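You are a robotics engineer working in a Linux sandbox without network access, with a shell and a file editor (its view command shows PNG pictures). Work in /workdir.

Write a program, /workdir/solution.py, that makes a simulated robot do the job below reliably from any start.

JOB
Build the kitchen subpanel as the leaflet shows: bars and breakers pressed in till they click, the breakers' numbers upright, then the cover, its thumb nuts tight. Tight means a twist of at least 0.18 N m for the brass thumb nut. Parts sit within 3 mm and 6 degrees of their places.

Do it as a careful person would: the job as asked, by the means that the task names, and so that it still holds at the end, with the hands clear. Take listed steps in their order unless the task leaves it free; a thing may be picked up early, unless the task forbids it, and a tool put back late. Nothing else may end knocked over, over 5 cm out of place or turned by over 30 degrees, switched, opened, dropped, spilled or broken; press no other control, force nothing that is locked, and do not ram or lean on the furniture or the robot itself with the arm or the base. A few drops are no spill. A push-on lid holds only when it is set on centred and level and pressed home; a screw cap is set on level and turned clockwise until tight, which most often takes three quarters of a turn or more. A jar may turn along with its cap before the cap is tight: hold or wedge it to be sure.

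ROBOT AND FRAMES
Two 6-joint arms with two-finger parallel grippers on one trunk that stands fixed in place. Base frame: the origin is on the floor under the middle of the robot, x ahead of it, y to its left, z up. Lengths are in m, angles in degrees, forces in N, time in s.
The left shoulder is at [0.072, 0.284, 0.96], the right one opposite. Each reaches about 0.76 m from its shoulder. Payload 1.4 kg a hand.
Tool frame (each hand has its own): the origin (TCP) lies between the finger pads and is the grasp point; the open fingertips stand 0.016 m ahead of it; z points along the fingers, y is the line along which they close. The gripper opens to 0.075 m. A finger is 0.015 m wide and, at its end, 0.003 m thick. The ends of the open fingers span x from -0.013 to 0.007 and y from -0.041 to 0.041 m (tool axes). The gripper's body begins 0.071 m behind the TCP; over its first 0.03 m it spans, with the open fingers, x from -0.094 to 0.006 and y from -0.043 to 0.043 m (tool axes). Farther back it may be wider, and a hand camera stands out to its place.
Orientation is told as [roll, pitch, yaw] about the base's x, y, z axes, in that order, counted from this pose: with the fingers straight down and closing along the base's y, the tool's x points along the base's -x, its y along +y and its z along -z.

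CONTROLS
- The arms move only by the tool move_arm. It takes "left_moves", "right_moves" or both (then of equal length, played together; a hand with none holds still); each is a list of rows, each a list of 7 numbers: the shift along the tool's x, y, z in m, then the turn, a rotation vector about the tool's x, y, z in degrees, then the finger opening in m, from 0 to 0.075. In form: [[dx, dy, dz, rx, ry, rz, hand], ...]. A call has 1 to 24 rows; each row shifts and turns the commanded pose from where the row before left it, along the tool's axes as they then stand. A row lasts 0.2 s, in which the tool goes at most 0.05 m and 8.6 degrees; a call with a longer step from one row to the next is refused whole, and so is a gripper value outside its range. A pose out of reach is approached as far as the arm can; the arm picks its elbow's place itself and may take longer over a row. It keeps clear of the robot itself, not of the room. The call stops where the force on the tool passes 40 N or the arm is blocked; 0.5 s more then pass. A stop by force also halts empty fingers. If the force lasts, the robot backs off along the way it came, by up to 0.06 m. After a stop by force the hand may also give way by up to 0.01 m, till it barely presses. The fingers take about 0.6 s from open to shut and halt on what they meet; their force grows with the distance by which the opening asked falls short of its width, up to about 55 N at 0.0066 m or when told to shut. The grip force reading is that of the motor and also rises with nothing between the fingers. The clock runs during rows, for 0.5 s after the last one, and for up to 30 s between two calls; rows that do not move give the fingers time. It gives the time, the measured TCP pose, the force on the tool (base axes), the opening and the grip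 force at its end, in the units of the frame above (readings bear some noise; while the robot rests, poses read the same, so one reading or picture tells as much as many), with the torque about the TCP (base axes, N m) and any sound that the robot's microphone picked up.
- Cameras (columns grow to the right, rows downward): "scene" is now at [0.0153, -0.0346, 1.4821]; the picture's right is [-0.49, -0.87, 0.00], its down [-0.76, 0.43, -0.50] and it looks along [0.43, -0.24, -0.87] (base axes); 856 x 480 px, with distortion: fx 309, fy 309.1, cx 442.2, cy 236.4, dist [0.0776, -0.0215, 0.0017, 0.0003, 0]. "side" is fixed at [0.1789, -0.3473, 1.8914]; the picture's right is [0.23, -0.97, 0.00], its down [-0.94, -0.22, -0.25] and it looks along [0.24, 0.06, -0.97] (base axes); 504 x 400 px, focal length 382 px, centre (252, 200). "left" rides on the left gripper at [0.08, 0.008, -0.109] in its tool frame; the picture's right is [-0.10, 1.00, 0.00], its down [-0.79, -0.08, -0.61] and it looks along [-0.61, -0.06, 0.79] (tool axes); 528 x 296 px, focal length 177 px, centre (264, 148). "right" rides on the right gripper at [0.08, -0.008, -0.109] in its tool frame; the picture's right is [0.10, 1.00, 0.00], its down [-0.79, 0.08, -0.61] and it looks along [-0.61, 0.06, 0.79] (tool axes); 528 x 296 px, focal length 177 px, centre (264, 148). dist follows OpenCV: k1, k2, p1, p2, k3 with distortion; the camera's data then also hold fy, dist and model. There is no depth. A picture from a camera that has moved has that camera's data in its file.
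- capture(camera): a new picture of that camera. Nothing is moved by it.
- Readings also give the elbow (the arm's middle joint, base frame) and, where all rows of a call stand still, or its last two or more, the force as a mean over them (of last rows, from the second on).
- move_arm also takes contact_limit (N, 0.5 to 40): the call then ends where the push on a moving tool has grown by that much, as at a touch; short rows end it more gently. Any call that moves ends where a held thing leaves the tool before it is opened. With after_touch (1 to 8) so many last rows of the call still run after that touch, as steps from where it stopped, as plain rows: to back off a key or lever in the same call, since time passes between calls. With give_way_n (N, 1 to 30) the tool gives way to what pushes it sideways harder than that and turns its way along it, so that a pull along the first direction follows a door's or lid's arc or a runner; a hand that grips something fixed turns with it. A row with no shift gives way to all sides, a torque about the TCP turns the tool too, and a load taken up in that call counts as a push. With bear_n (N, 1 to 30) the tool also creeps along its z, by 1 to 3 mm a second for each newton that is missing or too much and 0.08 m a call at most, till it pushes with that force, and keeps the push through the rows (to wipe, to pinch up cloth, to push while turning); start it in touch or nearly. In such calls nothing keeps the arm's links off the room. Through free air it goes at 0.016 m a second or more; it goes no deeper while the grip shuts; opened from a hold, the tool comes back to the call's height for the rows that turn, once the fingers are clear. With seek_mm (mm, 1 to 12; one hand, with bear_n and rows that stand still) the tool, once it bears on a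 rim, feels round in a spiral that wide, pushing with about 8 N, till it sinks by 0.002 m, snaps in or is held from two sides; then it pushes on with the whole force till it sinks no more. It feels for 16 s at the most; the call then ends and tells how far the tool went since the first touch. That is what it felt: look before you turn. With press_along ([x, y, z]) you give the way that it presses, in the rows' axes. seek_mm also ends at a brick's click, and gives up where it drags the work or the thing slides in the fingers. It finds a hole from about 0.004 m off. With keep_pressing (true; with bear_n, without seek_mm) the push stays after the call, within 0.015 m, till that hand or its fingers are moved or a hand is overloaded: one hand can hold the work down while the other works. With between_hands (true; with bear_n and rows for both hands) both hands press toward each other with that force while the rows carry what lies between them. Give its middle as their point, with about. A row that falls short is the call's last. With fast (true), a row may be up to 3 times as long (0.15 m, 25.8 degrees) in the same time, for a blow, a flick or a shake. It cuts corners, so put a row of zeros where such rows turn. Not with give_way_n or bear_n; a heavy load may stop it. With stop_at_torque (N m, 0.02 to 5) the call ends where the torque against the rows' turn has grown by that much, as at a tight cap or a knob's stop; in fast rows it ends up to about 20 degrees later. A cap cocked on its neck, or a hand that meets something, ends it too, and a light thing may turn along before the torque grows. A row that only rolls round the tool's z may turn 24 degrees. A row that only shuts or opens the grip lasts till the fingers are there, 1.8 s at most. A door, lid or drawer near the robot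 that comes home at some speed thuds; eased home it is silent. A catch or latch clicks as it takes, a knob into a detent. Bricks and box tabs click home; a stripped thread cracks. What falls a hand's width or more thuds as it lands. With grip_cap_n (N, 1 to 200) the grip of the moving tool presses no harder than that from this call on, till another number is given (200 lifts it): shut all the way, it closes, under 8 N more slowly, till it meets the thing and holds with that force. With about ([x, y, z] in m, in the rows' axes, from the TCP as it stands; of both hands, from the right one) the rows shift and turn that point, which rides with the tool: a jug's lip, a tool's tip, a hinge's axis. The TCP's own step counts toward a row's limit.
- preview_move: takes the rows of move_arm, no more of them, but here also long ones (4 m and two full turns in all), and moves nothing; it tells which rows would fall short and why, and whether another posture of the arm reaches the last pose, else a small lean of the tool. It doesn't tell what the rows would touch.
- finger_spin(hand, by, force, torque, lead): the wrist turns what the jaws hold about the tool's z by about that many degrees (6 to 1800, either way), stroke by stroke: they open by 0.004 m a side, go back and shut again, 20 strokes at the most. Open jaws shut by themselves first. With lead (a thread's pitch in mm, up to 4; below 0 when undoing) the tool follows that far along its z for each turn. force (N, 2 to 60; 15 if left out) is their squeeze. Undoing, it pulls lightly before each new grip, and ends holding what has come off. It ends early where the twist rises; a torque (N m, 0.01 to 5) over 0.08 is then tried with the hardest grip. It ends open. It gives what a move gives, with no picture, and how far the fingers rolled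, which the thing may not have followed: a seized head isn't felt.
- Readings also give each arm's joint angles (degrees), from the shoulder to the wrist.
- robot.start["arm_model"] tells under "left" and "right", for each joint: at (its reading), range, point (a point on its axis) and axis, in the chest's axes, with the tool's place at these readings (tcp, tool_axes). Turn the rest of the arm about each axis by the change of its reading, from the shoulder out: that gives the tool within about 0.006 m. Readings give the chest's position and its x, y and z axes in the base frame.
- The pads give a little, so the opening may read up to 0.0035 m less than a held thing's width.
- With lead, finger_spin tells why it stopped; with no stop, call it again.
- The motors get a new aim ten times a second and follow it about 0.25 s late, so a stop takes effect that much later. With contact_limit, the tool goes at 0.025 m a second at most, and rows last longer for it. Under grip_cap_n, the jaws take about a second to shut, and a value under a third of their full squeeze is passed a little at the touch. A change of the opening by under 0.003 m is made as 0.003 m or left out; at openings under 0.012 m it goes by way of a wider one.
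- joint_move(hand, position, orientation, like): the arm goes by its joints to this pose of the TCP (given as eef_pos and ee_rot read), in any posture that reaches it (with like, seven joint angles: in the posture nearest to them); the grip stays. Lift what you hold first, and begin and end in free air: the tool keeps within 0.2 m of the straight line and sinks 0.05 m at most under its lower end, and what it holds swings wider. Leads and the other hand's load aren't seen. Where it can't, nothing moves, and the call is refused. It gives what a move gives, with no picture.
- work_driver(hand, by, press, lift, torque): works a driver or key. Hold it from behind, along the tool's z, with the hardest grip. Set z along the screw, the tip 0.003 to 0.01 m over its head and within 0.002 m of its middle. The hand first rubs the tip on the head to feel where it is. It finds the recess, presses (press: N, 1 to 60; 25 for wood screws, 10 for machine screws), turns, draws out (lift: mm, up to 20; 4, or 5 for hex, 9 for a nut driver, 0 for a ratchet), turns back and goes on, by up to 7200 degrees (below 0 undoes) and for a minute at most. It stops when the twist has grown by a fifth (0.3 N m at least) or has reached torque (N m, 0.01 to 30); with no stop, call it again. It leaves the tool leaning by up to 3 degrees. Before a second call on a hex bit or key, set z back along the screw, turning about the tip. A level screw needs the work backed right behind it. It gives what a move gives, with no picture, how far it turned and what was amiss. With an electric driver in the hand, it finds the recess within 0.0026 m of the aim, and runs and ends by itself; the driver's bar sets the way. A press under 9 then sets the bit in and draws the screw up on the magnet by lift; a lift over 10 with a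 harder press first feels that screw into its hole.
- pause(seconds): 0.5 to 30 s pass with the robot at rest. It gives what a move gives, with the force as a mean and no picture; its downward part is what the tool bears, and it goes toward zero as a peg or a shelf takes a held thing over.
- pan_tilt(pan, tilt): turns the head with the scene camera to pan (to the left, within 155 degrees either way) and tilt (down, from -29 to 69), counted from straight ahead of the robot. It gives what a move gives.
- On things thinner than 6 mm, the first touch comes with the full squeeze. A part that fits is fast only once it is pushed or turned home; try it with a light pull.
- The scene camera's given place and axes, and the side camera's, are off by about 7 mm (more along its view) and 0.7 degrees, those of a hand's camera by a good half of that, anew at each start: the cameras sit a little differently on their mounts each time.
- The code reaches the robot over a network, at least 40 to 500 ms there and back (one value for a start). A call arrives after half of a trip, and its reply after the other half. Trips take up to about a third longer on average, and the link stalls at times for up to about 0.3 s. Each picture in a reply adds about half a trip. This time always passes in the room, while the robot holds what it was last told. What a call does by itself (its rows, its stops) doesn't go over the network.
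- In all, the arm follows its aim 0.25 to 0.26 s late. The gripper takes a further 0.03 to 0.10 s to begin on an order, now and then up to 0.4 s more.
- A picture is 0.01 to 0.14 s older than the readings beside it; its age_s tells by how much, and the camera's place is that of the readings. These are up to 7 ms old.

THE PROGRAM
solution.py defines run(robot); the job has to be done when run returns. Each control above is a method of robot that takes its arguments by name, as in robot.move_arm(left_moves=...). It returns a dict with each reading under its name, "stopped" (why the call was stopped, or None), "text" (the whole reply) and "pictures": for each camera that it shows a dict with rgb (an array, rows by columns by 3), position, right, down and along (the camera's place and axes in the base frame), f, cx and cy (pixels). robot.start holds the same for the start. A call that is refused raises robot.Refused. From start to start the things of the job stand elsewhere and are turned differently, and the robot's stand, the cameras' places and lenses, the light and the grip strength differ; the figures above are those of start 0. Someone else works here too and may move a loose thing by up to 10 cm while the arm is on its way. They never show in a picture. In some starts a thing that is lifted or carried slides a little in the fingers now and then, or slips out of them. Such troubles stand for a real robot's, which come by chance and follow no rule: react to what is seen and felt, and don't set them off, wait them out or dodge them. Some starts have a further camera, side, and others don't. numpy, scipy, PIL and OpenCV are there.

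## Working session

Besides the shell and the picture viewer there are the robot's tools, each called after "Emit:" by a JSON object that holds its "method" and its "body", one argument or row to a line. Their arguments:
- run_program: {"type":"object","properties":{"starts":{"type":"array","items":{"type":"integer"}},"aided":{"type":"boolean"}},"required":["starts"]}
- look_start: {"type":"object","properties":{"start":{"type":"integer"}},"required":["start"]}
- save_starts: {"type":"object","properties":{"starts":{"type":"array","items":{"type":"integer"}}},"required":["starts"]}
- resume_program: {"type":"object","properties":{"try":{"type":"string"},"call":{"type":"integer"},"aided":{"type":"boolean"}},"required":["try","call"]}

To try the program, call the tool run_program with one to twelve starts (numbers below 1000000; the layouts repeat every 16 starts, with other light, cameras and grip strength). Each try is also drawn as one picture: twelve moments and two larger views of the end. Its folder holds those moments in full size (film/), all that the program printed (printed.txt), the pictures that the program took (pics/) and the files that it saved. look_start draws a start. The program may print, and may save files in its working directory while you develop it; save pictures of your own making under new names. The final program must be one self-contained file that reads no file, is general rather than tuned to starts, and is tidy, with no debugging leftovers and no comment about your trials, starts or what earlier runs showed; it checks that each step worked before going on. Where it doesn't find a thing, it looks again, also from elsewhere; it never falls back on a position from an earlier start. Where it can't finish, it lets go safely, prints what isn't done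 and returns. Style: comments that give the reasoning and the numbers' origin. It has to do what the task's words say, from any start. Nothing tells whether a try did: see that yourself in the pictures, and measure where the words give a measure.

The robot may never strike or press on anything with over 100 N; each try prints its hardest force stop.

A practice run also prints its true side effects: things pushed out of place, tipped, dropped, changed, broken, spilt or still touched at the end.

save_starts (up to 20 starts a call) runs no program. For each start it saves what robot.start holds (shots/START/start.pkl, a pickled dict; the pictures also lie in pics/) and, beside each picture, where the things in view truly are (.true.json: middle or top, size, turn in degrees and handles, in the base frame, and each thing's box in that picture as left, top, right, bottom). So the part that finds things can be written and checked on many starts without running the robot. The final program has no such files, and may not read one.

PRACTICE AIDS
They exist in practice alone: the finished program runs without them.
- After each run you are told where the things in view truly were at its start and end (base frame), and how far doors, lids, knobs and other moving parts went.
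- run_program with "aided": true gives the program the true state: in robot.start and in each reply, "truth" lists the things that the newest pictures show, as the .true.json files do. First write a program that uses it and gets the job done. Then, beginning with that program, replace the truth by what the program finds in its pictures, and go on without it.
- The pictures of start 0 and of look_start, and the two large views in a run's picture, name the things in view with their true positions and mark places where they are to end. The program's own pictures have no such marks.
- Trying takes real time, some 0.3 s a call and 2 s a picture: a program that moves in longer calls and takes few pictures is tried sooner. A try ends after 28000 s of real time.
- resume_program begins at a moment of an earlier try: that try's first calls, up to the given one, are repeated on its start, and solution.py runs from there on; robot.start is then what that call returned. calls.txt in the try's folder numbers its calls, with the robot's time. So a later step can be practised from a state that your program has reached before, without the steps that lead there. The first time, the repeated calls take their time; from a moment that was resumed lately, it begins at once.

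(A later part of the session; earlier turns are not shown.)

```bash
cd /workdir; sed -n 228,460p src/work.py
```

```text
            raise Setback("the grasp doesn't suit the stroke")
        way = options[0][3]
        note("rake", "over" if height > .03 else "down", "%.1f" % options[0][0], fmt(apply(inv(cell.box), thing.middle)[:2] * 1e3, 0), fmt((way[-1] - way[0])[:2, 3] * 1e3, 0))  #dev
        cell.travel(arm, arm.solve(up(way[0] @ cell.grasp, height))[0])
        watch(cell, arm, way[0])
    tools, tip = way @ cell.grasp, apply(inv(cell.grasp), rake.kind.outline[(rake.kind.outline @ way[0, 2, :3]).argmin()])
    arm.settle(arm.over(tools[0], 0.018, tip), 0.002, tip, turn=0.02)
    arm.lower(tools[0], tip)
    note("rake down", mmd(offset(tools[0], arm.tool(), tip)))  #dev
    # It slides on the bench under a light push, and stops where the arm gives by more than pushing a part takes.
    for T in tools[1:]:
        arm.line(T, speed=0.05, touch=True, bend=arm.bend((0, 0, -1), tip))
        note("raked", mmd(offset(T, arm.tool(), tip)))  #dev
        if np.linalg.norm(offset(T, arm.tool(), tip)[:3]) > 0.016:
            break
    shift = (apply(arm.tool(), tip) - apply(tools[0], tip)) * (1, 1, 0)
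    thing.T, centre = pose(shift) @ thing.T, thing.middle + 0.7 * shift
    arm.relax()
    arm.line(up(arm.tool(), 0.03))
    watch(cell, arm, way[-1])
    try:
        put_down(cell, arm, cell.origin)
    finally:
        thing.T, thing.strayed = None, True
    look_again(cell, arm, thing, centre)


def fingertips(cell, thing, S):
    """The arm, opening, tool pose and point between the fingertips that press hardest on a part in its seat S.

    The tips stand side by side along the box, and the hand leans about that line, so both bear and the part can't tip.
    The wrist sets the limit, so the push should slant away from the arm: from the part's near side, astride a toggle."""
    if "bar" in thing.name:
        half, spots = 0.007, [(-0.002, y, 0.024, 0.008) for y in (0, 0.005, -0.005, 0.01, -0.01)]
    else:
        half, spots = 0.0195, [(x, 0, NOSE / 1000, 0.012) for x in (0.001, 0.004, 0.007)]
        spots += [(x, 0, NOSE / 1000, thing.kind.size[1] - 0.007) for x in (-0.005, -0.011)]
    yaws, leans, points = (v.ravel() for v in np.mgrid[-30:31:5, -70:31:2, :len(spots)])
    R, spots, openings = S[:3, :3] @ rot(2, rad(yaws)) @ rot(1, rad(leans)) @ DOWN, np.array(spots)[points, :3], np.array(spots)[points, 3]
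    low = FINGERS[((R @ FINGERS[:, :3].T)[:, 2] - FINGERS[:, 3]).argmin(1)]
    tips = low[:, :3] * (1, 0, 1) - low[:, 3:4] * R[:, 2]
    tools, ways, options = pose(apply(S, spots) - (R @ tips[..., None])[..., 0], R), -spots / spots[:, 2:] @ S[:3, :3].T, []
    # A slanting push loses some of its force to the seat's walls; both tips have to stand on the part's top.
    fees = crowding(hand_gap(up(tools, 0.004), openings, cell.solids()) + 0.001) + 3 * np.linalg.norm(ways[:, :2], axis=1)
    fees[np.abs(spots[:, 0]) + (openings / 2 + 0.001) * np.abs(np.sin(rad(yaws))) > half - 0.002] = np.inf
    for arm in cell.arms:
        joints, spare = arm.solve(tools)
        bends = np.abs(ways[:, None] @ jacobian(arm.hand, joints, tips)[:, :3] / STIFFNESS)[:, 0]
        cost = strain(joints, spare) + 500 * bends.max(1) + 100 * bends.sum(1) + 200 * bends[:, 4:].sum(1) + np.where(spare > 0.011, 0, 9)
        options += zip(cost + fees, [arm] * len(R), openings, tools, tips)
    note("fingertip cost %.1f" % min(o[0] for o in options), fmt(spots[np.argmin([o[0] for o in options]) % len(R)] * 1e3, 0), yaws[np.argmin([o[0] for o in options]) % len(R)])  #dev
    cost, *best = min(options, key=lambda option: option[0])
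    if not np.isfinite(cost):
        raise Setback("no room to press it")
    return best


def force_home(cell, arm, thing, S, tip, joints):
    """Presses harder and harder from these joint readings, till one more latch holds. Returns whether that came about.

    The push has to aim at the middle of the part's foot. Its line is uncertain, so its aim sweeps across that."""
    latched, way = cell.robot.latched, S[:3, 3] - apply(arm.tool(), tip)
    outward, along = np.array([np.cos(joints[0]), np.sin(joints[0]), 0]), S[:3, thing.kind.size[:2].argmax()]
    across = np.cross(along, (0, 0, min(thing.kind.size.min() / 4, 0.0055)))
    sweep = np.array([(0, 0), (0, 1), (0, -1), (1, -1), (1, 1), (0, 0)]) @ (0.005 * np.sign(along @ outward) * along, across)
    for share, wide in ((0.5, 1), (0.8, 1), (1, 1), (1, 1.5)):
        # The joints' friction turns the push outward by about 4 degrees.
        ways = (way + wide * sweep) / -way[2] - 0.07 * outward
        # At 11.5 degrees of bend in a joint the arm stops as blocked, and at 40 N by force.
        most = ways * np.minimum(rad(10.3) / np.abs(arm.bend(ways, tip)).max(1, keepdims=True), 30)
        with contextlib.suppress(Stopped):
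            arm.push([*share * most, 0.2 * most[0]], tip, joints, 0.07)
        slid = (apply(arm.tool(), tip) - S[:3, 3] + way)[:2]
        note("press", "%.1f" % (share * -most[0, 2]), fmt(way * 1e3, 0), fmt(slid * 1e3), fmt(share * -most[:5, 2], 0), arm.reply["stopped"], "snap" * (cell.robot.latched > latched))  #dev
        if cell.robot.latched > latched or np.linalg.norm(slid) > 0.01:
            break
    return cell.robot.latched > latched


def press(cell, thing, S):
    """Presses a part into its seat S with the fingertips on its top. Returns whether it has clicked."""
    thing.T = S
    arm, opening, T, tip = fingertips(cell, thing, S)
    arm.grip(opening)
    cell.travel(arm, arm.solve(arm.over(T, 0.025, tip))[0])
    cam = arm.picture()
    snap(cell, ("press", cell.things.index(thing)))  #dev
    cell.locate(arm, cam)
    claim(cell, cam, thing)
    # A bar that stands on its pocket's rim looks much like one in it, since its screws repeat every 10 mm.
    starts = [S @ pose((0, y, abs(y) / 4)) for y in (0, 0.007, -0.007)] if "bar" in thing.name else lookalikes(thing, [S], cam)
    for shift, turn in ((0.002, 2), (0.005, 4)):
        poses, merits, borne = judge(cell, arm, cam, thing, starts, shift, turn)
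        best = merits.argmax()
        note("seated", fmt(six(inv(S) @ poses[best])), *[fmt(v, 2) for v in cell.last_judge[::2]], borne[best], arm.hand, "lean %.0f" % np.degrees(np.arccos(-T[2, 2])), truly(cell, thing, poses[best]))  #dev
        if borne[best]:
            break
    show(cell, cam, [poses[best]], thing)  #dev
    thing.T = poses[best] if borne[best] else None
    if thing.T is None or not on_seat(thing, S, 2.5):
        return False
    # A hard landing may have been enough.
    if cell.robot.latched > len(cell.clicked):
        return True
    along, start = S[:3, thing.kind.size[:2].argmax()], pose(offset(S, thing.T, apply(inv(S) @ T, tip))[:3]) @ T
    miss = offset(S, thing.T)[:3] @ along - LOOKS_FARTHER * ("breaker" in thing.name)
    arm.settle(arm.over(start, 0.011, tip), 0.0012, tip, turn=0.01)
    joints = arm.lower(start, tip)
    arm.push((0, 0, -4), tip, joints)
    # Tips that stop high have landed on the toggle.
    before, ready = arm.tool(), offset(start, arm.tool(), tip)[2] < 0.004
    note("landed", mmd(offset(start, arm.tool(), tip)))  #dev
    if ready and abs(miss) > 0.0028:
        # A part that far off may stand on the funnel's rim, and would shoot away: it is first drawn along under a light push.
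        arm.push(-4.5 * np.sign(miss) * along - (0, 0, 6), tip, joints)
        arm.push((0, 0, -4), tip, joints)
        note("drawn %.1f" % (offset(before, arm.tool(), tip)[:3] @ along * 1e3))  #dev
        if abs(offset(before, arm.tool(), tip)[:3] @ along) > 0.002:
            thing.T, ready = S, False
    clicked = ready and force_home(cell, arm, thing, S, tip, joints)
    arm.relax()
    arm.line(up(arm.tool(), 0.025))
    return clicked


def fit_bar(cell, arm, thing, S):
    goal = carry(cell, arm, *goals_for(cell, thing.name, S), 0.025)
    # Tilted, it is drawn against the pocket's near wall, or its far edge would fall on the funnel.
    tilted = goal[2, 2] < 0.999
    bearing = (0, 0, -3.5) - 2 * tilted * S[:3, 0]
    for _ in range(3):
        align(cell, arm, goal, 0.012, 0.0015, thing.kind.size[1] / 2.4, 3)
        joints, ends = arm.lower(goal @ cell.grasp, cell.foot), []
        # The bar is worked to and fro along its length. In the pocket it then moves only by what the arm gives.
        for forces in ((0, 4), (-4,), (4,), (0,)):
            arm.push(bearing + np.outer(forces, S[:3, 1]), cell.foot, joints, 0.04)
            ends.append(apply(arm.tool(), cell.foot) @ S[:3, 1])
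        arm.relax()
        note("worked", fmt((np.array(ends) - S[:3, 3] @ S[:3, 1]) * 1e3))  #dev
        # The pocket's funnel takes each end of the bar from 3.2 mm off.
        miss = watch(cell, arm, goal)[0]
        across = abs(miss[0] - 0.001 * tilted) + abs(miss[5]) * thing.kind.size[1] / 2
        if ends[2] - ends[1] < 0.0085 and abs(ends[2] - ends[0]) < 0.0035 and across < 0.0035 and np.abs(miss[1:3]).max() < 0.007:
            return let_go(cell, arm, S)
        arm.line(arm.over(goal @ cell.grasp, 0.014, cell.foot))
    raise Setback("the bar doesn't find its pocket")


def slip_between(cell, arm, S, side):
    """Two neighbours leave a breaker 0.8 mm a side. So it goes in rolled: low edge first, then sliding down one of them."""
    low, toward = apply(inv(cell.grasp), (0, side * 0.0123, 0)), side * S[:3, 1]
    for _ in range(4):
        start = rolled(S, side, 0.004, 7, 0.004)
        align(cell, arm, start, 0.017, 0.0015, 0.04, 3)
        arm.lower(start @ cell.grasp, low)
        note("edge down", fmt(six(inv(start) @ arm.tool() @ inv(cell.grasp))))  #dev
        if offset(start @ cell.grasp, arm.tool(), low)[2] < 0.0035:
            arm.line(rolled(S, side, 0.006, 7) @ cell.grasp, speed=0.01, touch=True, bend=arm.bend(2 * toward - (0, 0, 0.5), low))
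            note("edge across", fmt(six(inv(rolled(S, side, 0.006, 7)) @ arm.tool() @ inv(cell.grasp))))  #dev
            arm.line(*[rolled(S, side, *step) @ cell.grasp for step in ((0.009, 2.5), (0.02, 2), (0.028, 1))], speed=0.02, touch=True,
                     bend=arm.bend(toward - (0, 0, 1), low))
            note("between", mmd(offset(rolled(S, side, 0.028, 1), arm.tool() @ inv(cell.grasp))))  #dev
            if offset(rolled(S, side, 0.028, 1) @ cell.grasp, arm.tool(), low)[2] < 0.007:
                return
        arm.line(arm.over(start @ cell.grasp, 0.02, low), speed=0.05)
    raise Setback("the breaker doesn't get between its neighbours")


def fit_breaker(cell, arm, thing, S):
    sides, seen = neighbours(cell, S, thing.kind.size[1]), S @ pose((LOOKS_FARTHER, 0, 0))
    carry(cell, arm, *goals_for(cell, thing.name, S), 0.06 if sides else 0.03)
    if len(sides) == 2:
        slip_between(cell, arm, seen, sides[0])
        watch(cell, arm, seen)
    elif sides:
        beside = seen @ pose((0, -0.007 * sides[0], 0.025)) @ cell.grasp
        arm.line(up(beside, 0.047))
        arm.settle(up(beside, 0.047), 0.003, cell.foot, tries=2)
        arm.line(beside, speed=0.05)
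    # Over a neighbour the fingers can't go all the way down: from there the breaker slides.
    solids = cell.solids()
    height = next((h for h in np.arange(0, 0.03, 0.001) if hand_gap(up(seen, h)[None] @ cell.grasp, arm.width + 0.008, solids)[0] > 0.001), 0.03)
    # Two neighbours guide it sideways, and would be levered out if it were moved against them.
    end, free = up(seen, height), np.array([1, 0, 1, 0, 1, 0]) if len(sides) == 2 else np.ones(6)
    for k in range(4):
        if len(sides) == 2:
            arm.slide([up(end, h) @ cell.grasp for h in (0.02,) * bool(k) + (0.014, 0.008, 0.004, 0)], cell.foot, free)
        else:
            align(cell, arm, end, 0.008 if sides else 0.022, 0.0013, 0.02, 3)
            if height > 0.004:
                arm.lower(end @ cell.grasp, cell.foot)
            else:
                touch_down(cell, arm, end, 2.0)
        # The tray's funnel takes the breaker from 3.2 mm off, less what the picture is out by.
        miss = watch(cell, arm, end)[0] * free
        if abs(miss[0]) < 0.002 + 0.0005 * k and abs(miss[1]) < 0.003 and miss[2] < 0.005:
            arm.relax()
            return let_go(cell, arm, S)
    raise Setback("the breaker doesn't find its place")


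def fit_cover(cell, arm, thing, S):
    carry(cell, arm, *goals_for(cell, thing.name, S), 0.045)
    top, angles = up(S, (STUD_TIP - RIM) / 1000), np.arange(0, 4.1 * np.pi, np.pi / 6)
    for _ in range(4):
        align(cell, arm, top, 0.01, 0.0012, 0.12, 4)
        note("aligned", mmd(offset(top, arm.tool() @ inv(cell.grasp))))  #dev
        for radius in (0, 0.002, 0.004):
            if radius:
                # It rests on a stud's tip: it feels round under a light push, till the hole comes by.
                spiral = np.c_[np.cos(angles), np.sin(angles), 0 * angles] * np.linspace(radius - 0.002, radius, len(angles))[:, None]
                arm.line(*pose(spiral) @ up(top, -0.003) @ cell.grasp, speed=0.012, touch=True, bend=arm.bend((0, 0, -1), cell.foot))
                note("spiral", radius, mmd(offset(top, arm.tool() @ inv(cell.grasp))))  #dev
            elif touch_down(cell, arm, up(top, -0.004), 1.0)[2] > 0.0045:
                continue
            if offset(top, arm.tool() @ inv(cell.grasp))[2] < -0.0015:
                arm.line(S @ cell.grasp, speed=0.02, touch=True, bend=arm.bend((0, 0, -1), cell.foot))
                if watch(cell, arm, S)[0][2] < 0.0045:
                    return let_go(cell, arm, S)
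        arm.line(up(arm.tool(), 0.008), arm.over(top @ cell.grasp, 0.015, cell.foot), speed=0.04)
        watch(cell, arm, top)
    raise Setback("the cover doesn't find its studs")


def check_cover(cell, thing, S):
    """Looks from both sides whether the cover lies on the box's rim."""
    thing.T, misses = S, []
    for arm, y in zip(cell.arms, (0.1, -0.1)):
        for cam in hand_view(cell, arm, (-0.03, y, 0.06), (-0.2, y, 0.2)):
            # The cover hides most of the box, so it is fitted together with the camera.
            shapes, things = cell.scene(cam, arm)
            k, tracked = things.index(thing), [n for n, t in enumerate(things) if t in (None, thing) or t.home]
            fit = Fit(cam, shapes, tracked, [k], diagonal(loose(0.003, 0.5), planar(S, 0.002, rad(1), rad(2))), BENCH)
```

```bash
cd /workdir; cat src/plan.py
```

```text
from search import *

# Setting a thing down, the hand swings in by this much over its last 12 mm.
SWING = 0.004


def lookout(T):
    """Where the tool waits before it goes to the grasp T: its camera high enough to see the thing's foot from 30 degrees up."""
    height = np.clip(BENCH + 0.095 - T[..., 2, 3] - T[..., 2, :3] @ (EYE - (0, 0, 0.03)), 0.025, 0.085)
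    return pose(np.multiply.outer(height, (0, 0, 1))) @ back(T, 0.03)


def squint(tools, solids):
    """A cost for a poor view while a part is fitted: from under 45 degrees up, errors along the line of sight hardly show."""
    rise = np.arcsin(tools[:, 2, :3] @ (EYE - PAD) / np.linalg.norm(EYE - PAD))
    return (np.maximum(rad(45) - rise, 0) / rad(12)) ** 2 + 12 * blind(up(tools, 0.01), up(tools, 0.01), solids[1:])


def blind(views, tools, solids):
    """Whether something stands between the camera, with the tool at each of the views, and the pads' place at the tool poses."""
    sight = np.linspace(apply(views, EYE[None])[:, 0], apply(tools, PAD[None])[:, 0], 24, axis=1)[:, 1:-2]
    return clearance(sight, np.full(sight.shape[1], 0.003), solids, 0.001) < 0


def crowding(gap):
    """A cost for little room: none from 5 mm on, and no go under 1 mm, the arm's usual error."""
    return np.where(gap > 0.001, 3 * np.maximum(1 - gap / 0.005, 0) ** 2, np.inf)


def room_at(kind, poses, solids):
    """The gap between the solids and a part at each of these poses, all of one way to rest."""
    points = kind.footprint(kind.rest(poses[0]))
    return clearance(apply(poses, points), np.zeros(len(points)), solids[1:])


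def stops_for(cell, thing, without=(), avoid=()):
    """Poses on the bench in which a thing may be put down, well apart and near enough to an arm, and a toll for each.

    avoid: points, each with the distance to keep from it."""
    kind, solids = thing.kind, cell.solids(thing, *without)
    grid = lattice((BENCH_FRONT + 0.06, -0.56, 0.012), (0.1, 0.44, 0.012), 0.012)[::2]
    P = apply(cell.box, grid)
    hulls = [([(np.min([b[0] for b in blocks], 0), np.max([b[1] for b in blocks], 0))], T) for blocks, T in solids[1:]]
    room = clearance(P[:, None], np.zeros(1), hulls, 0.2) - np.sort(kind.size)[1] / 2
    reach = np.min([np.linalg.norm(P[:, :2] - base[:2], axis=1) for base in BASE.values()], 0)
    score = np.where((room > 0.004) & (reach < 0.56), np.minimum(room, 0.07) - 0.02 * np.abs(grid[:, 1]), -np.inf)
    for point, radius in avoid:
        score[np.linalg.norm(P - point, axis=1) < radius] = -np.inf
    spots = foremost(pose(P * (1, 1, 0) + (0, 0, BENCH)), score, 18, 0.06).reshape(-1, 1, 4, 4)
    stops = [(spots @ pose(R=rot(2, rad(np.arange(0, 360, 30)))) @ T).reshape(-1, 4, 4) for T in kind.rests]
    gaps = np.concatenate([room_at(kind, poses, solids) if len(poses) else [] for poses in stops])
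    tolls = 0.6 * (1 - gaps / 0.03) + np.repeat(kind.fees, len(stops[0]))
    return np.concatenate(stops)[gaps > 0.007], tolls[gaps > 0.007]


def tightness(arms, tools, widths, solids, spare=0.0):
    """For each arm, the cost of the little room that it has at these grasps and on its way from them, with so much to spare."""
    openings = np.minimum(widths + 0.008, 0.075)
    gap = np.minimum(hand_gap(tools, openings, solids[1:]), hand_gap(lookout(tools), openings, solids) - 0.004) - spare
    gap = np.minimum(gap, hand_gap(tools, openings, solids[:1]) + 0.002)
    # Shut on the thing, the fingers must not pinch a neighbour that stands in line with it.
    gap = np.minimum(gap, hand_gap(tools, widths - 0.006, solids[1:]) + 0.003)
    return [crowding(np.minimum(gap, clearance(link_balls(arm, arm.solve(tools)[0]), np.full(5, 0.04), solids)))
            + 0.2 * strain(*arm.solve(lookout(tools))) + 3 * blind(lookout(tools), tools, solids[1:]) for arm in arms]


def plan(cell, thing, goals, fees, entry=None, allowed=None, without=()):
    """The cheapest way to bring a thing to one of the goal poses, with stops on the bench to take it anew.

    entry: the move back from a goal to where a part that is fitted comes from. allowed: by arm, goal and grasp, which will do.
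    Returns the cost and the steps, each (arm, grasp number, pose to take it at, pose to leave it at)."""
    kind, solids = thing.kind, cell.solids(thing, *without)
    stops, tolls = stops_for(cell, thing, without)
    starts = thing.T @ kind.turns
    poses, first, last = np.concatenate([starts, stops, goals]), len(starts), len(starts) + len(stops)
    usable = kind.clear[kind.rest(poses)]
    usable[:first] = True
    if entry is not None or allowed is not None:
        usable[last:] = kind.final if allowed is None else allowed.any(0)
    cost, (p, g) = np.full((2,) + usable.shape, np.inf, np.float32), np.nonzero(usable)
    for a, arm in enumerate(cell.arms):
        tools = poses[p] @ kind.tools[g]
        cost[a, p, g] = strain(*arm.solve(tools)) + (kind.risks + thing.mishaps)[g] / 2 + 0.3 * (1 + tools[:, 2, 2])
        if entry is not None:
            fit = p >= last
            cost[a, p[fit], g[fit]] += strain(*arm.solve(entry @ tools[fit]), 0.5) / 2
    if allowed is not None:
        cost[:, last:][~allowed] = np.inf

    def check(p):
        """Adds what takes long to work out, and so is worked out only for poses that a plan wants."""
        g = np.nonzero(np.isfinite(cost[:, p]).any(0))[0]
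        if len(g):
            tools = poses[p] @ kind.tools[g]
            cost[:, p, g] += tightness(cell.arms, tools, kind.widths[g], solids, SWING * (first <= p < last))
            if entry is not None and p >= last:
                cost[:, p, g] += squint(tools, solids)

    checked = set()
    while True:
        # What it costs from each pose on, by going back from the goals; each pick costs 1.5.
        togo = [np.r_[np.full(last, np.inf), fees].astype(np.float32)]
        for _ in range(4):
            held = (cost + togo[-1][:, None]).min(1, keepdims=True)
            togo.append(np.r_[((cost + held).min((0, 2)) + 1.5)[:last] + np.r_[np.zeros(first), tolls], fees].astype(np.float32))
        p, steps = togo[-1][:first].argmin(), []
        total, wanted = togo[-1][p], {p}
        if not np.isfinite(total):
            return total, None
        while p < last:
            ahead = cost + togo[-2 - len(steps)][:, None]
            a, g = np.unravel_index((cost[:, p] + ahead.min(1)).argmin(), cost[:, p].shape)
            order = np.argsort(ahead[a, :, g])[:6]
            steps.append((cell.arms[a], g, poses[p], poses[order[0]]))
            p = order[0]
            wanted |= {p} if p in checked else set(order)
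        if wanted <= checked:
            return total, steps
        for p in (wanted | set(range(first)) | set(range(last, len(poses))[:24])) - checked:
            check(p)
            checked.add(p)


def detour(cell, arm, goal):
    """Postures by way of which the held thing gets to the joint angles goal over a side wall of the box, not over its front.

    The bench ends 0.15 m before the box, so what falls on the front wall tumbles to the floor."""
    start, middle, balls = arm.joints(), apply(inv(cell.grasp), cell.held.kind.middle), cell.balls(arm)
    a, b = (apply(inv(cell.box) @ arm.place(joints), middle) for joints in (start, goal))
    if (a[0] < -0.1) == (b[0] < -0.1) or abs(a[1] + (b[1] - a[1]) * (-0.1 - a[0]) / (b[0] - a[0])) > 0.19:
        return []
    for y in sorted((0.215, -0.215), key=lambda y: abs(y - a[1]) + abs(y - b[1])):
        vias = []
        for share, x in zip((0.3, 0.7), (-0.165, -0.02)[::1 if a[0] < b[0] else -1]):
            place, joints = apply(cell.box, (x, y, 0)), start + share * (goal - start)
            joints[0] = np.arctan2(*(place - BASE[arm.hand])[1::-1])
            tools = pose(place - apply(arm.place(joints), middle) + np.outer(np.arange(0.04, 0.2, 0.01), (0, 0, 1))) @ arm.place(joints)
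            joints, spare = arm.solve(tools)
            vias += list(joints[(strain(joints, spare) < 2) & (clearance(apply(tools, balls[:, :3]), balls[:, 3], cell.solids()) > 0.025)][:1])
        if len(vias) == 2:
            return vias
    return []


def drag_hand(cell, points, solids):
    """The cost, the arm, the poses of its shut gripper and the point of that which best follow these points on top of a thing."""
    yaws, leans, rolls = rad(np.mgrid[-45:46:15, 0:71:7, -110:111:22].reshape(3, -1))
    options = []
    for arm in cell.arms:
        R = rot(2, np.arctan2(*(points.mean(0) - BASE[arm.hand])[1::-1]) + yaws) @ rot(1, -leans) @ rot(2, rolls) @ DOWN
        low = FINGERS[((R @ FINGERS[:, :3].T)[:, 2] - FINGERS[:, 3]).argmin(1)]
        tips = low[:, :3] - low[:, 3:4] * R[:, 2]
        tools = pose(points[:, None] - (R @ tips[..., None])[..., 0], R)
        cost = strain(*arm.solve(tools)).max(0) + strain(*arm.solve(lookout(tools[0]))) / 4 + leans / 2 + 200 * np.maximum(0.014 - tips[:, 2], 0)
        # With the camera's side down, the fingers touch with a smooth edge.
        cost += 6 * np.maximum(-R[:, 2, 0] - 0.25, 0)
        for some in np.array_split(np.argsort(cost)[:min(np.isfinite(cost).sum(), 240)], 6):
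            if len(some):
                costs = cost[some] + crowding(hand_gap(up(tools[:, some], 0.005).reshape(-1, 4, 4), 0.0, solids).reshape(-1, len(some)).min(0))
                k = some[costs.argmin()]
                options.append((costs.min(), arm, tools[:, k], tips[k]))
                if costs.min() <= cost[some[-1]]:
                    break
    return min(options, key=lambda option: option[0], default=(np.inf,))


def pulls(kind, T, solids):
    """What straight pulls with a fingertip on top can do to a part that rests at T: (pose after, start, end) for each.

    The part follows the finger like a trailer. How fast it swings round was measured on a breaker."""
    rest = kind.rests[kind.rest(T)]
    half, middle = np.abs(rest[:3, :3]) @ kind.size / 2, apply(rest, kind.middle)
    flat, starts = np.array([(0, 0, 0), (1, 0, 0), (-1, 0, 0), (0, 1, 0), (0, -1, 0)]) * 0.0055, []
    lo, hi = np.sort(apply(rest, [b[:2] for b in kind.blocks]), 1).transpose(1, 0, 2)
    for spot in (middle + half * 0.7 * np.mgrid[-1:2, -1:2, 0:1].reshape(3, -1).T) * (1, 1, 0):
        tops = [(hi[:, 2] * ((lo <= p) & (p <= hi))[:, :2].all(1)).max() for p in spot + flat]
        if np.ptp(tops) < 0.001 < tops[0]:
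            starts.append(apply(T @ inv(rest), spot + (0, 0, tops[0])))
    angles = rad(np.arange(0, 360, 30))
    steps = np.tile(0.015 * np.c_[np.cos(angles), np.sin(angles), 0 * angles], (len(starts), 1))
    starts = np.repeat(np.reshape(starts, (-1, 3)), len(angles), 0)
    poses, ends, found = np.tile(T, (len(starts), 1, 1)), starts, []
    least = min(room_at(kind, T[None], solids)[0] - 0.0005, 0.005)
    for k in range(12):
        if len(poses):
            lever = (ends - apply(poses, kind.centre[None])[:, 0]) * (1, 1, 0)
            turn = np.cross(lever, steps)[:, 2] / (1.2 * half[:2] @ half[:2] + (lever ** 2).sum(1))
            poses, ends = pose(ends + steps, rot(2, turn)) @ pose(-ends) @ poses, ends + steps
            free = (room_at(kind, poses, solids) > least) & (apply(inv(solids[0][1]), ends)[:, 0] > BENCH_FRONT + 0.05)
            poses, starts, ends, steps = poses[free], starts[free], ends[free], steps[free]
            # A pull of one step would be lost in the arm's give.
            found += zip(poses, starts, ends) if k else []
    return found


def effort(cell, thing, T, solids):
    """The cost of the easiest grasp on a thing that rests at T."""
    kind = thing.kind
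    g = kind.clear[kind.rest(T)]
    tools = (T @ kind.turns[::len(kind.turns) // 8 + 1, None] @ kind.tools[g]).reshape(-1, 4, 4)
    widths, risks = (np.resize(v[g], len(tools)) for v in (kind.widths, kind.risks + thing.mishaps))
    costs = np.array([strain(*arm.solve(tools)) + risks for arm in cell.arms])
    some = np.nonzero(costs.min(0) < 4)[0]
    return (costs[:, some] + tightness(cell.arms, tools[some], widths[some], solids)).min() if len(some) else np.inf


def plan_pull(cell, thing, without, most):
    """The first of up to three pulls that bring a thing to where it is easy to take, if they cost less than most."""
    kind, solids, rng = thing.kind, cell.solids(thing, *without), np.random.default_rng(int(cell.arm.reply["t"]))

    def hand_cost(T, start, end):
        return drag_hand(cell, np.linspace(start, end, 3), solids)[0]

    parents, seen = [(0.0, thing.T, None)], set()
    for _ in range(3):
        children = []
        for cost, T, first in parents:
            children += [(cost + 1 + 6 * np.linalg.norm(pull[2] - pull[1]), first or pull, pull) for pull in pulls(kind, T, solids)]
        fresh, best = [], (most, None)
        for cost, first, pull in sorted(children, key=lambda child: child[0]):
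            key = tuple((pull[0][:2] / (0.4, 0.4, 0.4, 0.02)).round().ravel())
            if key not in seen and cost < best[0] - 0.5 and len(fresh) < 500:
                seen.add(key), fresh.append((cost, first, pull))
                # The swing is uncertain by some ten degrees.
                middle = apply(pull[0], kind.middle)
                for turn in (0, -0.2, 0.2):
                    if cost < best[0]:
                        cost += effort(cell, thing, pose(middle, rot(2, turn)) @ pose(-middle) @ pull[0], solids) / 2
                if cost < best[0]:
                    best = min(best, (cost + hand_cost(*pull) / 2, first), key=lambda option: option[0])
        if best[1] is not None:
            note("pull", thing.name, "%.1f" % best[0], thing.pulled, len(without))  #dev
            return best[1]
        parents = [(cost + hand_cost(*pull) / 2, pull[0], first) for cost, first, pull in (fresh[k] for k in rng.permutation(len(fresh))[:16])]
        parents = [parent for parent in parents if parent[0] < most - 2]
    return None


def behind(cell, thing):
    """Whether a thing lies on the bench behind the box, or by one of its far corners."""
    x, y, _ = apply(inv(cell.box), thing.middle)
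    return thing.resting and x > 0.1 and abs(y) < 0.2


def remoteness(cell, kind, poses):
    """How far a part at each of these poses has yet to be pushed: out from behind the box, off the back edge, and to an arm."""
    middles = apply(poses, kind.middle[None])[:, 0]
    x, y, _ = apply(inv(cell.box), middles).T
    rays = [(middles - base) @ (1, 1j, 0) for base in BASE.values()]
    # A leaning hand takes a long part best where that points at the arm.
    across = np.ptp(kind.size) * poses[:, :3, kind.size.argmax()] @ (1, 1j, 0)
    reach = np.min([np.maximum(np.abs(ray), 0.5) + np.abs((across / ray).imag * ray) for ray in rays], 0)
    return reach + 1.5 * (x > 0.1) * np.maximum(0.23 - np.abs(y), 0) + 2 * np.maximum(x - 0.17, 0)


def shoves(cell, thing):
    """The best straight pushes on a thing with an upright face 2 cm wide. Each is tried out as meant, and 5 mm to either side.

    Each is (the face's normal, its place every 3 cm of the way, the gain up to there, the loose parts in the way)."""
    kind, rest = thing.kind, thing.kind.rests[thing.kind.rest(thing.T)]
    level, half = thing.T @ inv(rest), (np.abs(rest[:3, :3]) @ kind.size)[:2] / 2
    others = [t for t in cell.things if t.T is not None and not t.home and t not in (thing, cell.held) and t.name != "cover"]
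    solids = cell.solids(thing, *others)
    # Places and directions on the bench are complex numbers here, in the thing's frame as it lies.
    grid = lattice((*-half, 0), (*half, 0), 0.005)[::2, :2]
    outward = np.sign(grid) * (np.abs(grid) > half - 1e-6) @ (1, 1j)
    rim, outward = grid[outward != 0] @ (1, 1j), outward[outward != 0]
    angles, slants, sides, errors = np.mgrid[0:360:10, -20:21:20, -30:31:10, -5:6:5].reshape(4, -1)
    normal, way = np.exp(1j * rad([angles, angles + slants]))
    ahead = rim / way[:, None] - 0.001j * sides[:, None]
    face = (np.where(np.abs(ahead.imag) < 0.025, ahead.real, 0).min(1) - 0.012 + 0.001j * sides) * way
    middle, spin, holds, free = 0 * way, 1 + 0 * way, np.ones(len(way), bool), np.ones(len(way), bool)
    least, far = min(room_at(kind, thing.T[None], solids)[0] - 0.001, 0.002), remoteness(cell, kind, thing.T[None])
    faces, gains, met = [face], [np.zeros(len(way) // 3)], [np.zeros((len(others), len(way)), bool)]
    for _ in range(10):
        for _ in range(6):
            face = face + 0.005 * way
            P = (spin[:, None] * rim + (middle - face)[:, None]) / normal[:, None] - 0.001j * errors[:, None]
            depths = np.where(np.abs(P.imag) < 0.01, np.maximum(-P.real, 0), 0)
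            # The deepest point goes with the face, till the face's edge slides off a side that is 45 degrees aslant.
            depth, lever, side = depths.max(1), spin * rim[depths.argmax(1)], spin * outward[depths.argmax(1)] / way
            holds &= (depth == 0) | (np.abs(side) > 1.1) | (side.real < -0.7)
            step = way * depth * holds
            turn = np.exp(1j * (step * lever.conj()).imag / (half @ half + np.abs(lever) ** 2))
            middle, spin = middle + step + lever * (1 - turn), spin * turn
        poses = level @ pose(np.c_[middle.real, middle.imag, 0 * sides], rot(2, np.angle(spin))) @ rest
        free &= room_at(kind, poses, solids) > least
        met.append(met[-1] | np.reshape([room_at(kind, poses, [None, (t.kind.blocks, t.T)]) < 0.008 for t in others], met[0].shape))
        # To take a part out of the way is worth 4 cm.
        gain = np.where(free, far - remoteness(cell, kind, poses) - 0.04 * met[-1].sum(0), -1)
        faces.append(face), gains.append(gain.reshape(-1, 3).mean(1) - 0.002 * len(faces))
    gains, found = np.array(gains), []
    for k in gains.max(0).reshape(36, -1).argmax(1) + np.arange(36) * (gains.shape[1] // 36):
        count = gains[:, k].argmax() + 1
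        points = np.r_[normal[3 * k], np.array(faces)[:count, 3 * k]]
        points = np.c_[points.real, points.imag, np.zeros(count + 1)]
        blocking = [t for t, hit in zip(others, met[count - 1][:, 3 * k:3 * k + 3]) if hit.any()]
        found.append((level[:3, :3] @ points[0], apply(level, points[1:]), gains[:count, k], blocking))
    return sorted((shove for shove in found if shove[2][-1] > 0.02), key=lambda shove: -shove[2][-1])[:10]


def rakings(cell, thing, rake, shove, grasps, arms):
    """Ways to make a push with the broad side of another part, held by one of these grasps, as far as the arm gets.

    Each is (cost, arm, number of the grasp, the rake's poses along the way); the best come first."""
    normal, path, gains, blocking = shove
    solids, corners, found = cell.solids(thing, rake, *blocking), rake.kind.outline, []
    # The side stays upright, or it would ride up on the thing; about its normal the rake may tilt as it likes.
    facing = rot(2, np.arctan2(normal[1], normal[0])) @ rot(0, rad(np.arange(0, 360, 15)))
    R = (facing[:, None] @ rot(2, rad([0, 180]) - rad(90) * rake.kind.size.argmin())).reshape(-1, 3, 3)
    P = corners @ R.transpose(0, 2, 1)
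    low = np.ma.masked_where(np.repeat(P[..., 2:] > P[..., 2:].min(1, keepdims=True) + 0.01, 3, 2), P)
    feet = np.c_[low.mean(1).data[:, :2], P[..., 2].min(1)] + normal * rake.kind.size.min() / 2
    narrow = 2 * np.maximum(1 - (low * np.cross(normal, (0, 0, 1))).sum(2).ptp(1).data / 0.04, 0)
    poses = pose(path[:, None] - feet, R)
    room = clearance(apply(poses.reshape(-1, 4, 4), corners), np.zeros(len(corners)), solids[1:]).reshape(len(path), -1)
    room[0] = np.minimum(room[0], clearance(apply(poses[0], corners), np.zeros(len(corners)), [(thing.kind.blocks, thing.T)]))
    for arm in arms:
        r, g = np.nonzero(((R[:, None] @ grasps[:, :3, 2:3])[..., 2, 0] < -0.25) & (room[0] > 0.004)[:, None])
        cost, best = np.zeros(len(r)), {}
        for k in range(len(path)):
            tools = poses[k, r] @ grasps[g]
            here = strain(*arm.solve(tools)) + crowding(room[k, r] / 2)
            for some in np.array_split(np.nonzero(here < 6)[0], len(r) // 2000 + 1):
                if len(some):
                    here[some] += crowding(hand_gap(tools[some], 0.025, solids + [(thing.kind.blocks, thing.T)] * (k == 0)) / 2.5)
            keep = np.argsort(np.maximum(cost, here))[:min((here < 6).sum(), 400)]
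            r, g, cost = r[keep], g[keep], np.maximum(cost, here)[keep]
            for total, n, m in zip(cost + narrow[r] + 25 * (0.6 - gains[k]), r, g) if gains[k] > 0.02 else ():
                best[m] = min(best.get(m, (np.inf,)), (total, arm, m, poses[:k + 1, n]), key=lambda option: option[0])
            if not len(r):
                break
        found += best.values()
    return sorted(found, key=lambda option: option[0])


def plan_raking(cell, thing):
    """The push that best fetches a thing, the part to make it with, and the steps that bring that there; or None."""
    rakes = [t for t in cell.things if t.T is not None and not t.home and t is not thing and t.name.endswith(("bar", "breaker"))]
    # Of each shape, the one that is easiest to take.
    rakes = {tuple(t.kind.size): t for t in sorted(rakes, key=lambda t: -effort(cell, t, t.T, cell.solids(t)))}.values()
    choices = []
    for shove in shoves(cell, thing):
        for rake in rakes:
            if rake not in shove[3] and all(25 * (0.6 - shove[2][-1]) < choice[0][0][0] - 1 for choice in choices):
                options = rakings(cell, thing, rake, shove, rake.kind.tools, cell.arms)[:40]
                choices += [(options, shove, rake)] * bool(options)
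    best = np.inf, None
    for options, shove, rake in sorted(choices, key=lambda choice: choice[0][0][0])[:4]:
        allowed = np.zeros((2, len(options), len(rake.kind.tools)), bool)
        for k, (_, arm, g, _) in enumerate(options):
            allowed[cell.arms.index(arm), k, g] = True
        goals, fees = np.array([option[3][0] for option in options]), np.array([option[0] for option in options])
        cost, steps = plan(cell, rake, up(goals, 0.003), 3 * fees, None, allowed, shove[3]) if 3 * fees[0] + 2 < best[0] else best
        best = (cost, (shove, rake, steps)) if cost < best[0] else best
    return best[1]


def seat(x, y, z):
    return pose(np.array([x, y, z]) / 1000)


def blade(k):
    return seat(0, (4.5 - k) * PITCH, TRAY_FLOOR)


# The leaflet's steps 2 to 8: each part and its seat in the box's frame. Blades count from the left.
LEAFLET = ([("ground bar", seat(*POCKETS[0][:2], POCKET_FLOOR))] + [("neutral bar", seat(x, y, POCKET_FLOOR)) for x, y, _ in POCKETS[1:]]
           + [("green breaker", blade(3.5))] + [("red breaker", blade(k)) for k in (0, 5, 6)]
           + [("blue breaker", blade(k)) for k in (1, 7, 9)] + [("white breaker", blade(k)) for k in (2, 8)]
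           + [("cover", seat(0, 0, RIM))] + [("thumb nut", seat(x, y, RIM + 2)) for x, y in STUDS])


# A breaker's dark body looks this much farther from the robot than it is.
LOOKS_FARTHER = 0.0012
# A nut drops down its stud till it is six turns of 1 mm from the cover.
THREAD, TURNS = 0.0056, 6


def neighbours(cell, S, width):
    """The sides (1 left, -1 right) on which a breaker of this width has a fitted one next to its seat, the nearer arm's first."""
    offsets = [(inv(S) @ t.T)[1, 3] for t in cell.things if t.home and "breaker" in t.name]
    return sorted((np.sign(y) for y in offsets if abs(y) < width / 2 + 0.03), reverse=bool(S[1, 3] > 0))


def rolled(S, side, depth, roll, gap=0.0):
    """A breaker rolled towards one side: its low edge so deep under that neighbour's top, its face so far from it."""
    edge = pose((0, side * 0.0123, 0))
    return S @ pose((0, side * (0.0008 - gap - depth * np.tan(rad(roll))), NOSE / 1000 - depth)) @ edge @ pose(R=rot(0, -side * rad(roll))) @ inv(edge)


def goals_for(cell, name, S):
    """The poses in which a part may be let go over its seat S, a fee for each, and the move back to where it comes from."""
    kind = KINDS[name]
    if "bar" in name:
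        # Beyond the upright hand's reach a bar goes in tilted on its near edge; under 31 degrees it falls onto its foot.
        tilts, edge = np.arange(0, 25, 4), pose((-0.007, 0, 0))
        poses = S @ pose(np.outer(tilts > 0, (-0.001, 0, 0))) @ edge @ pose(R=rot(1, -rad(tilts))) @ inv(edge)
        return (poses[:, None] @ kind.turns).reshape(-1, 4, 4), np.repeat((tilts / 12) ** 2, 2), pose((0, 0, 0.012))
    if "breaker" in name:
        sides, goal = neighbours(cell, S, kind.size[1]), up(S, 0.014)
        return goal[None], np.zeros(1), (rolled(S, sides[0], -0.012, 7) if len(sides) == 2 else up(S, 0.05)) @ inv(goal)
    return up(S, 0.002 if name == "cover" else THREAD) @ kind.turns, np.zeros(len(kind.turns)), pose((0, 0, 0.025))
```

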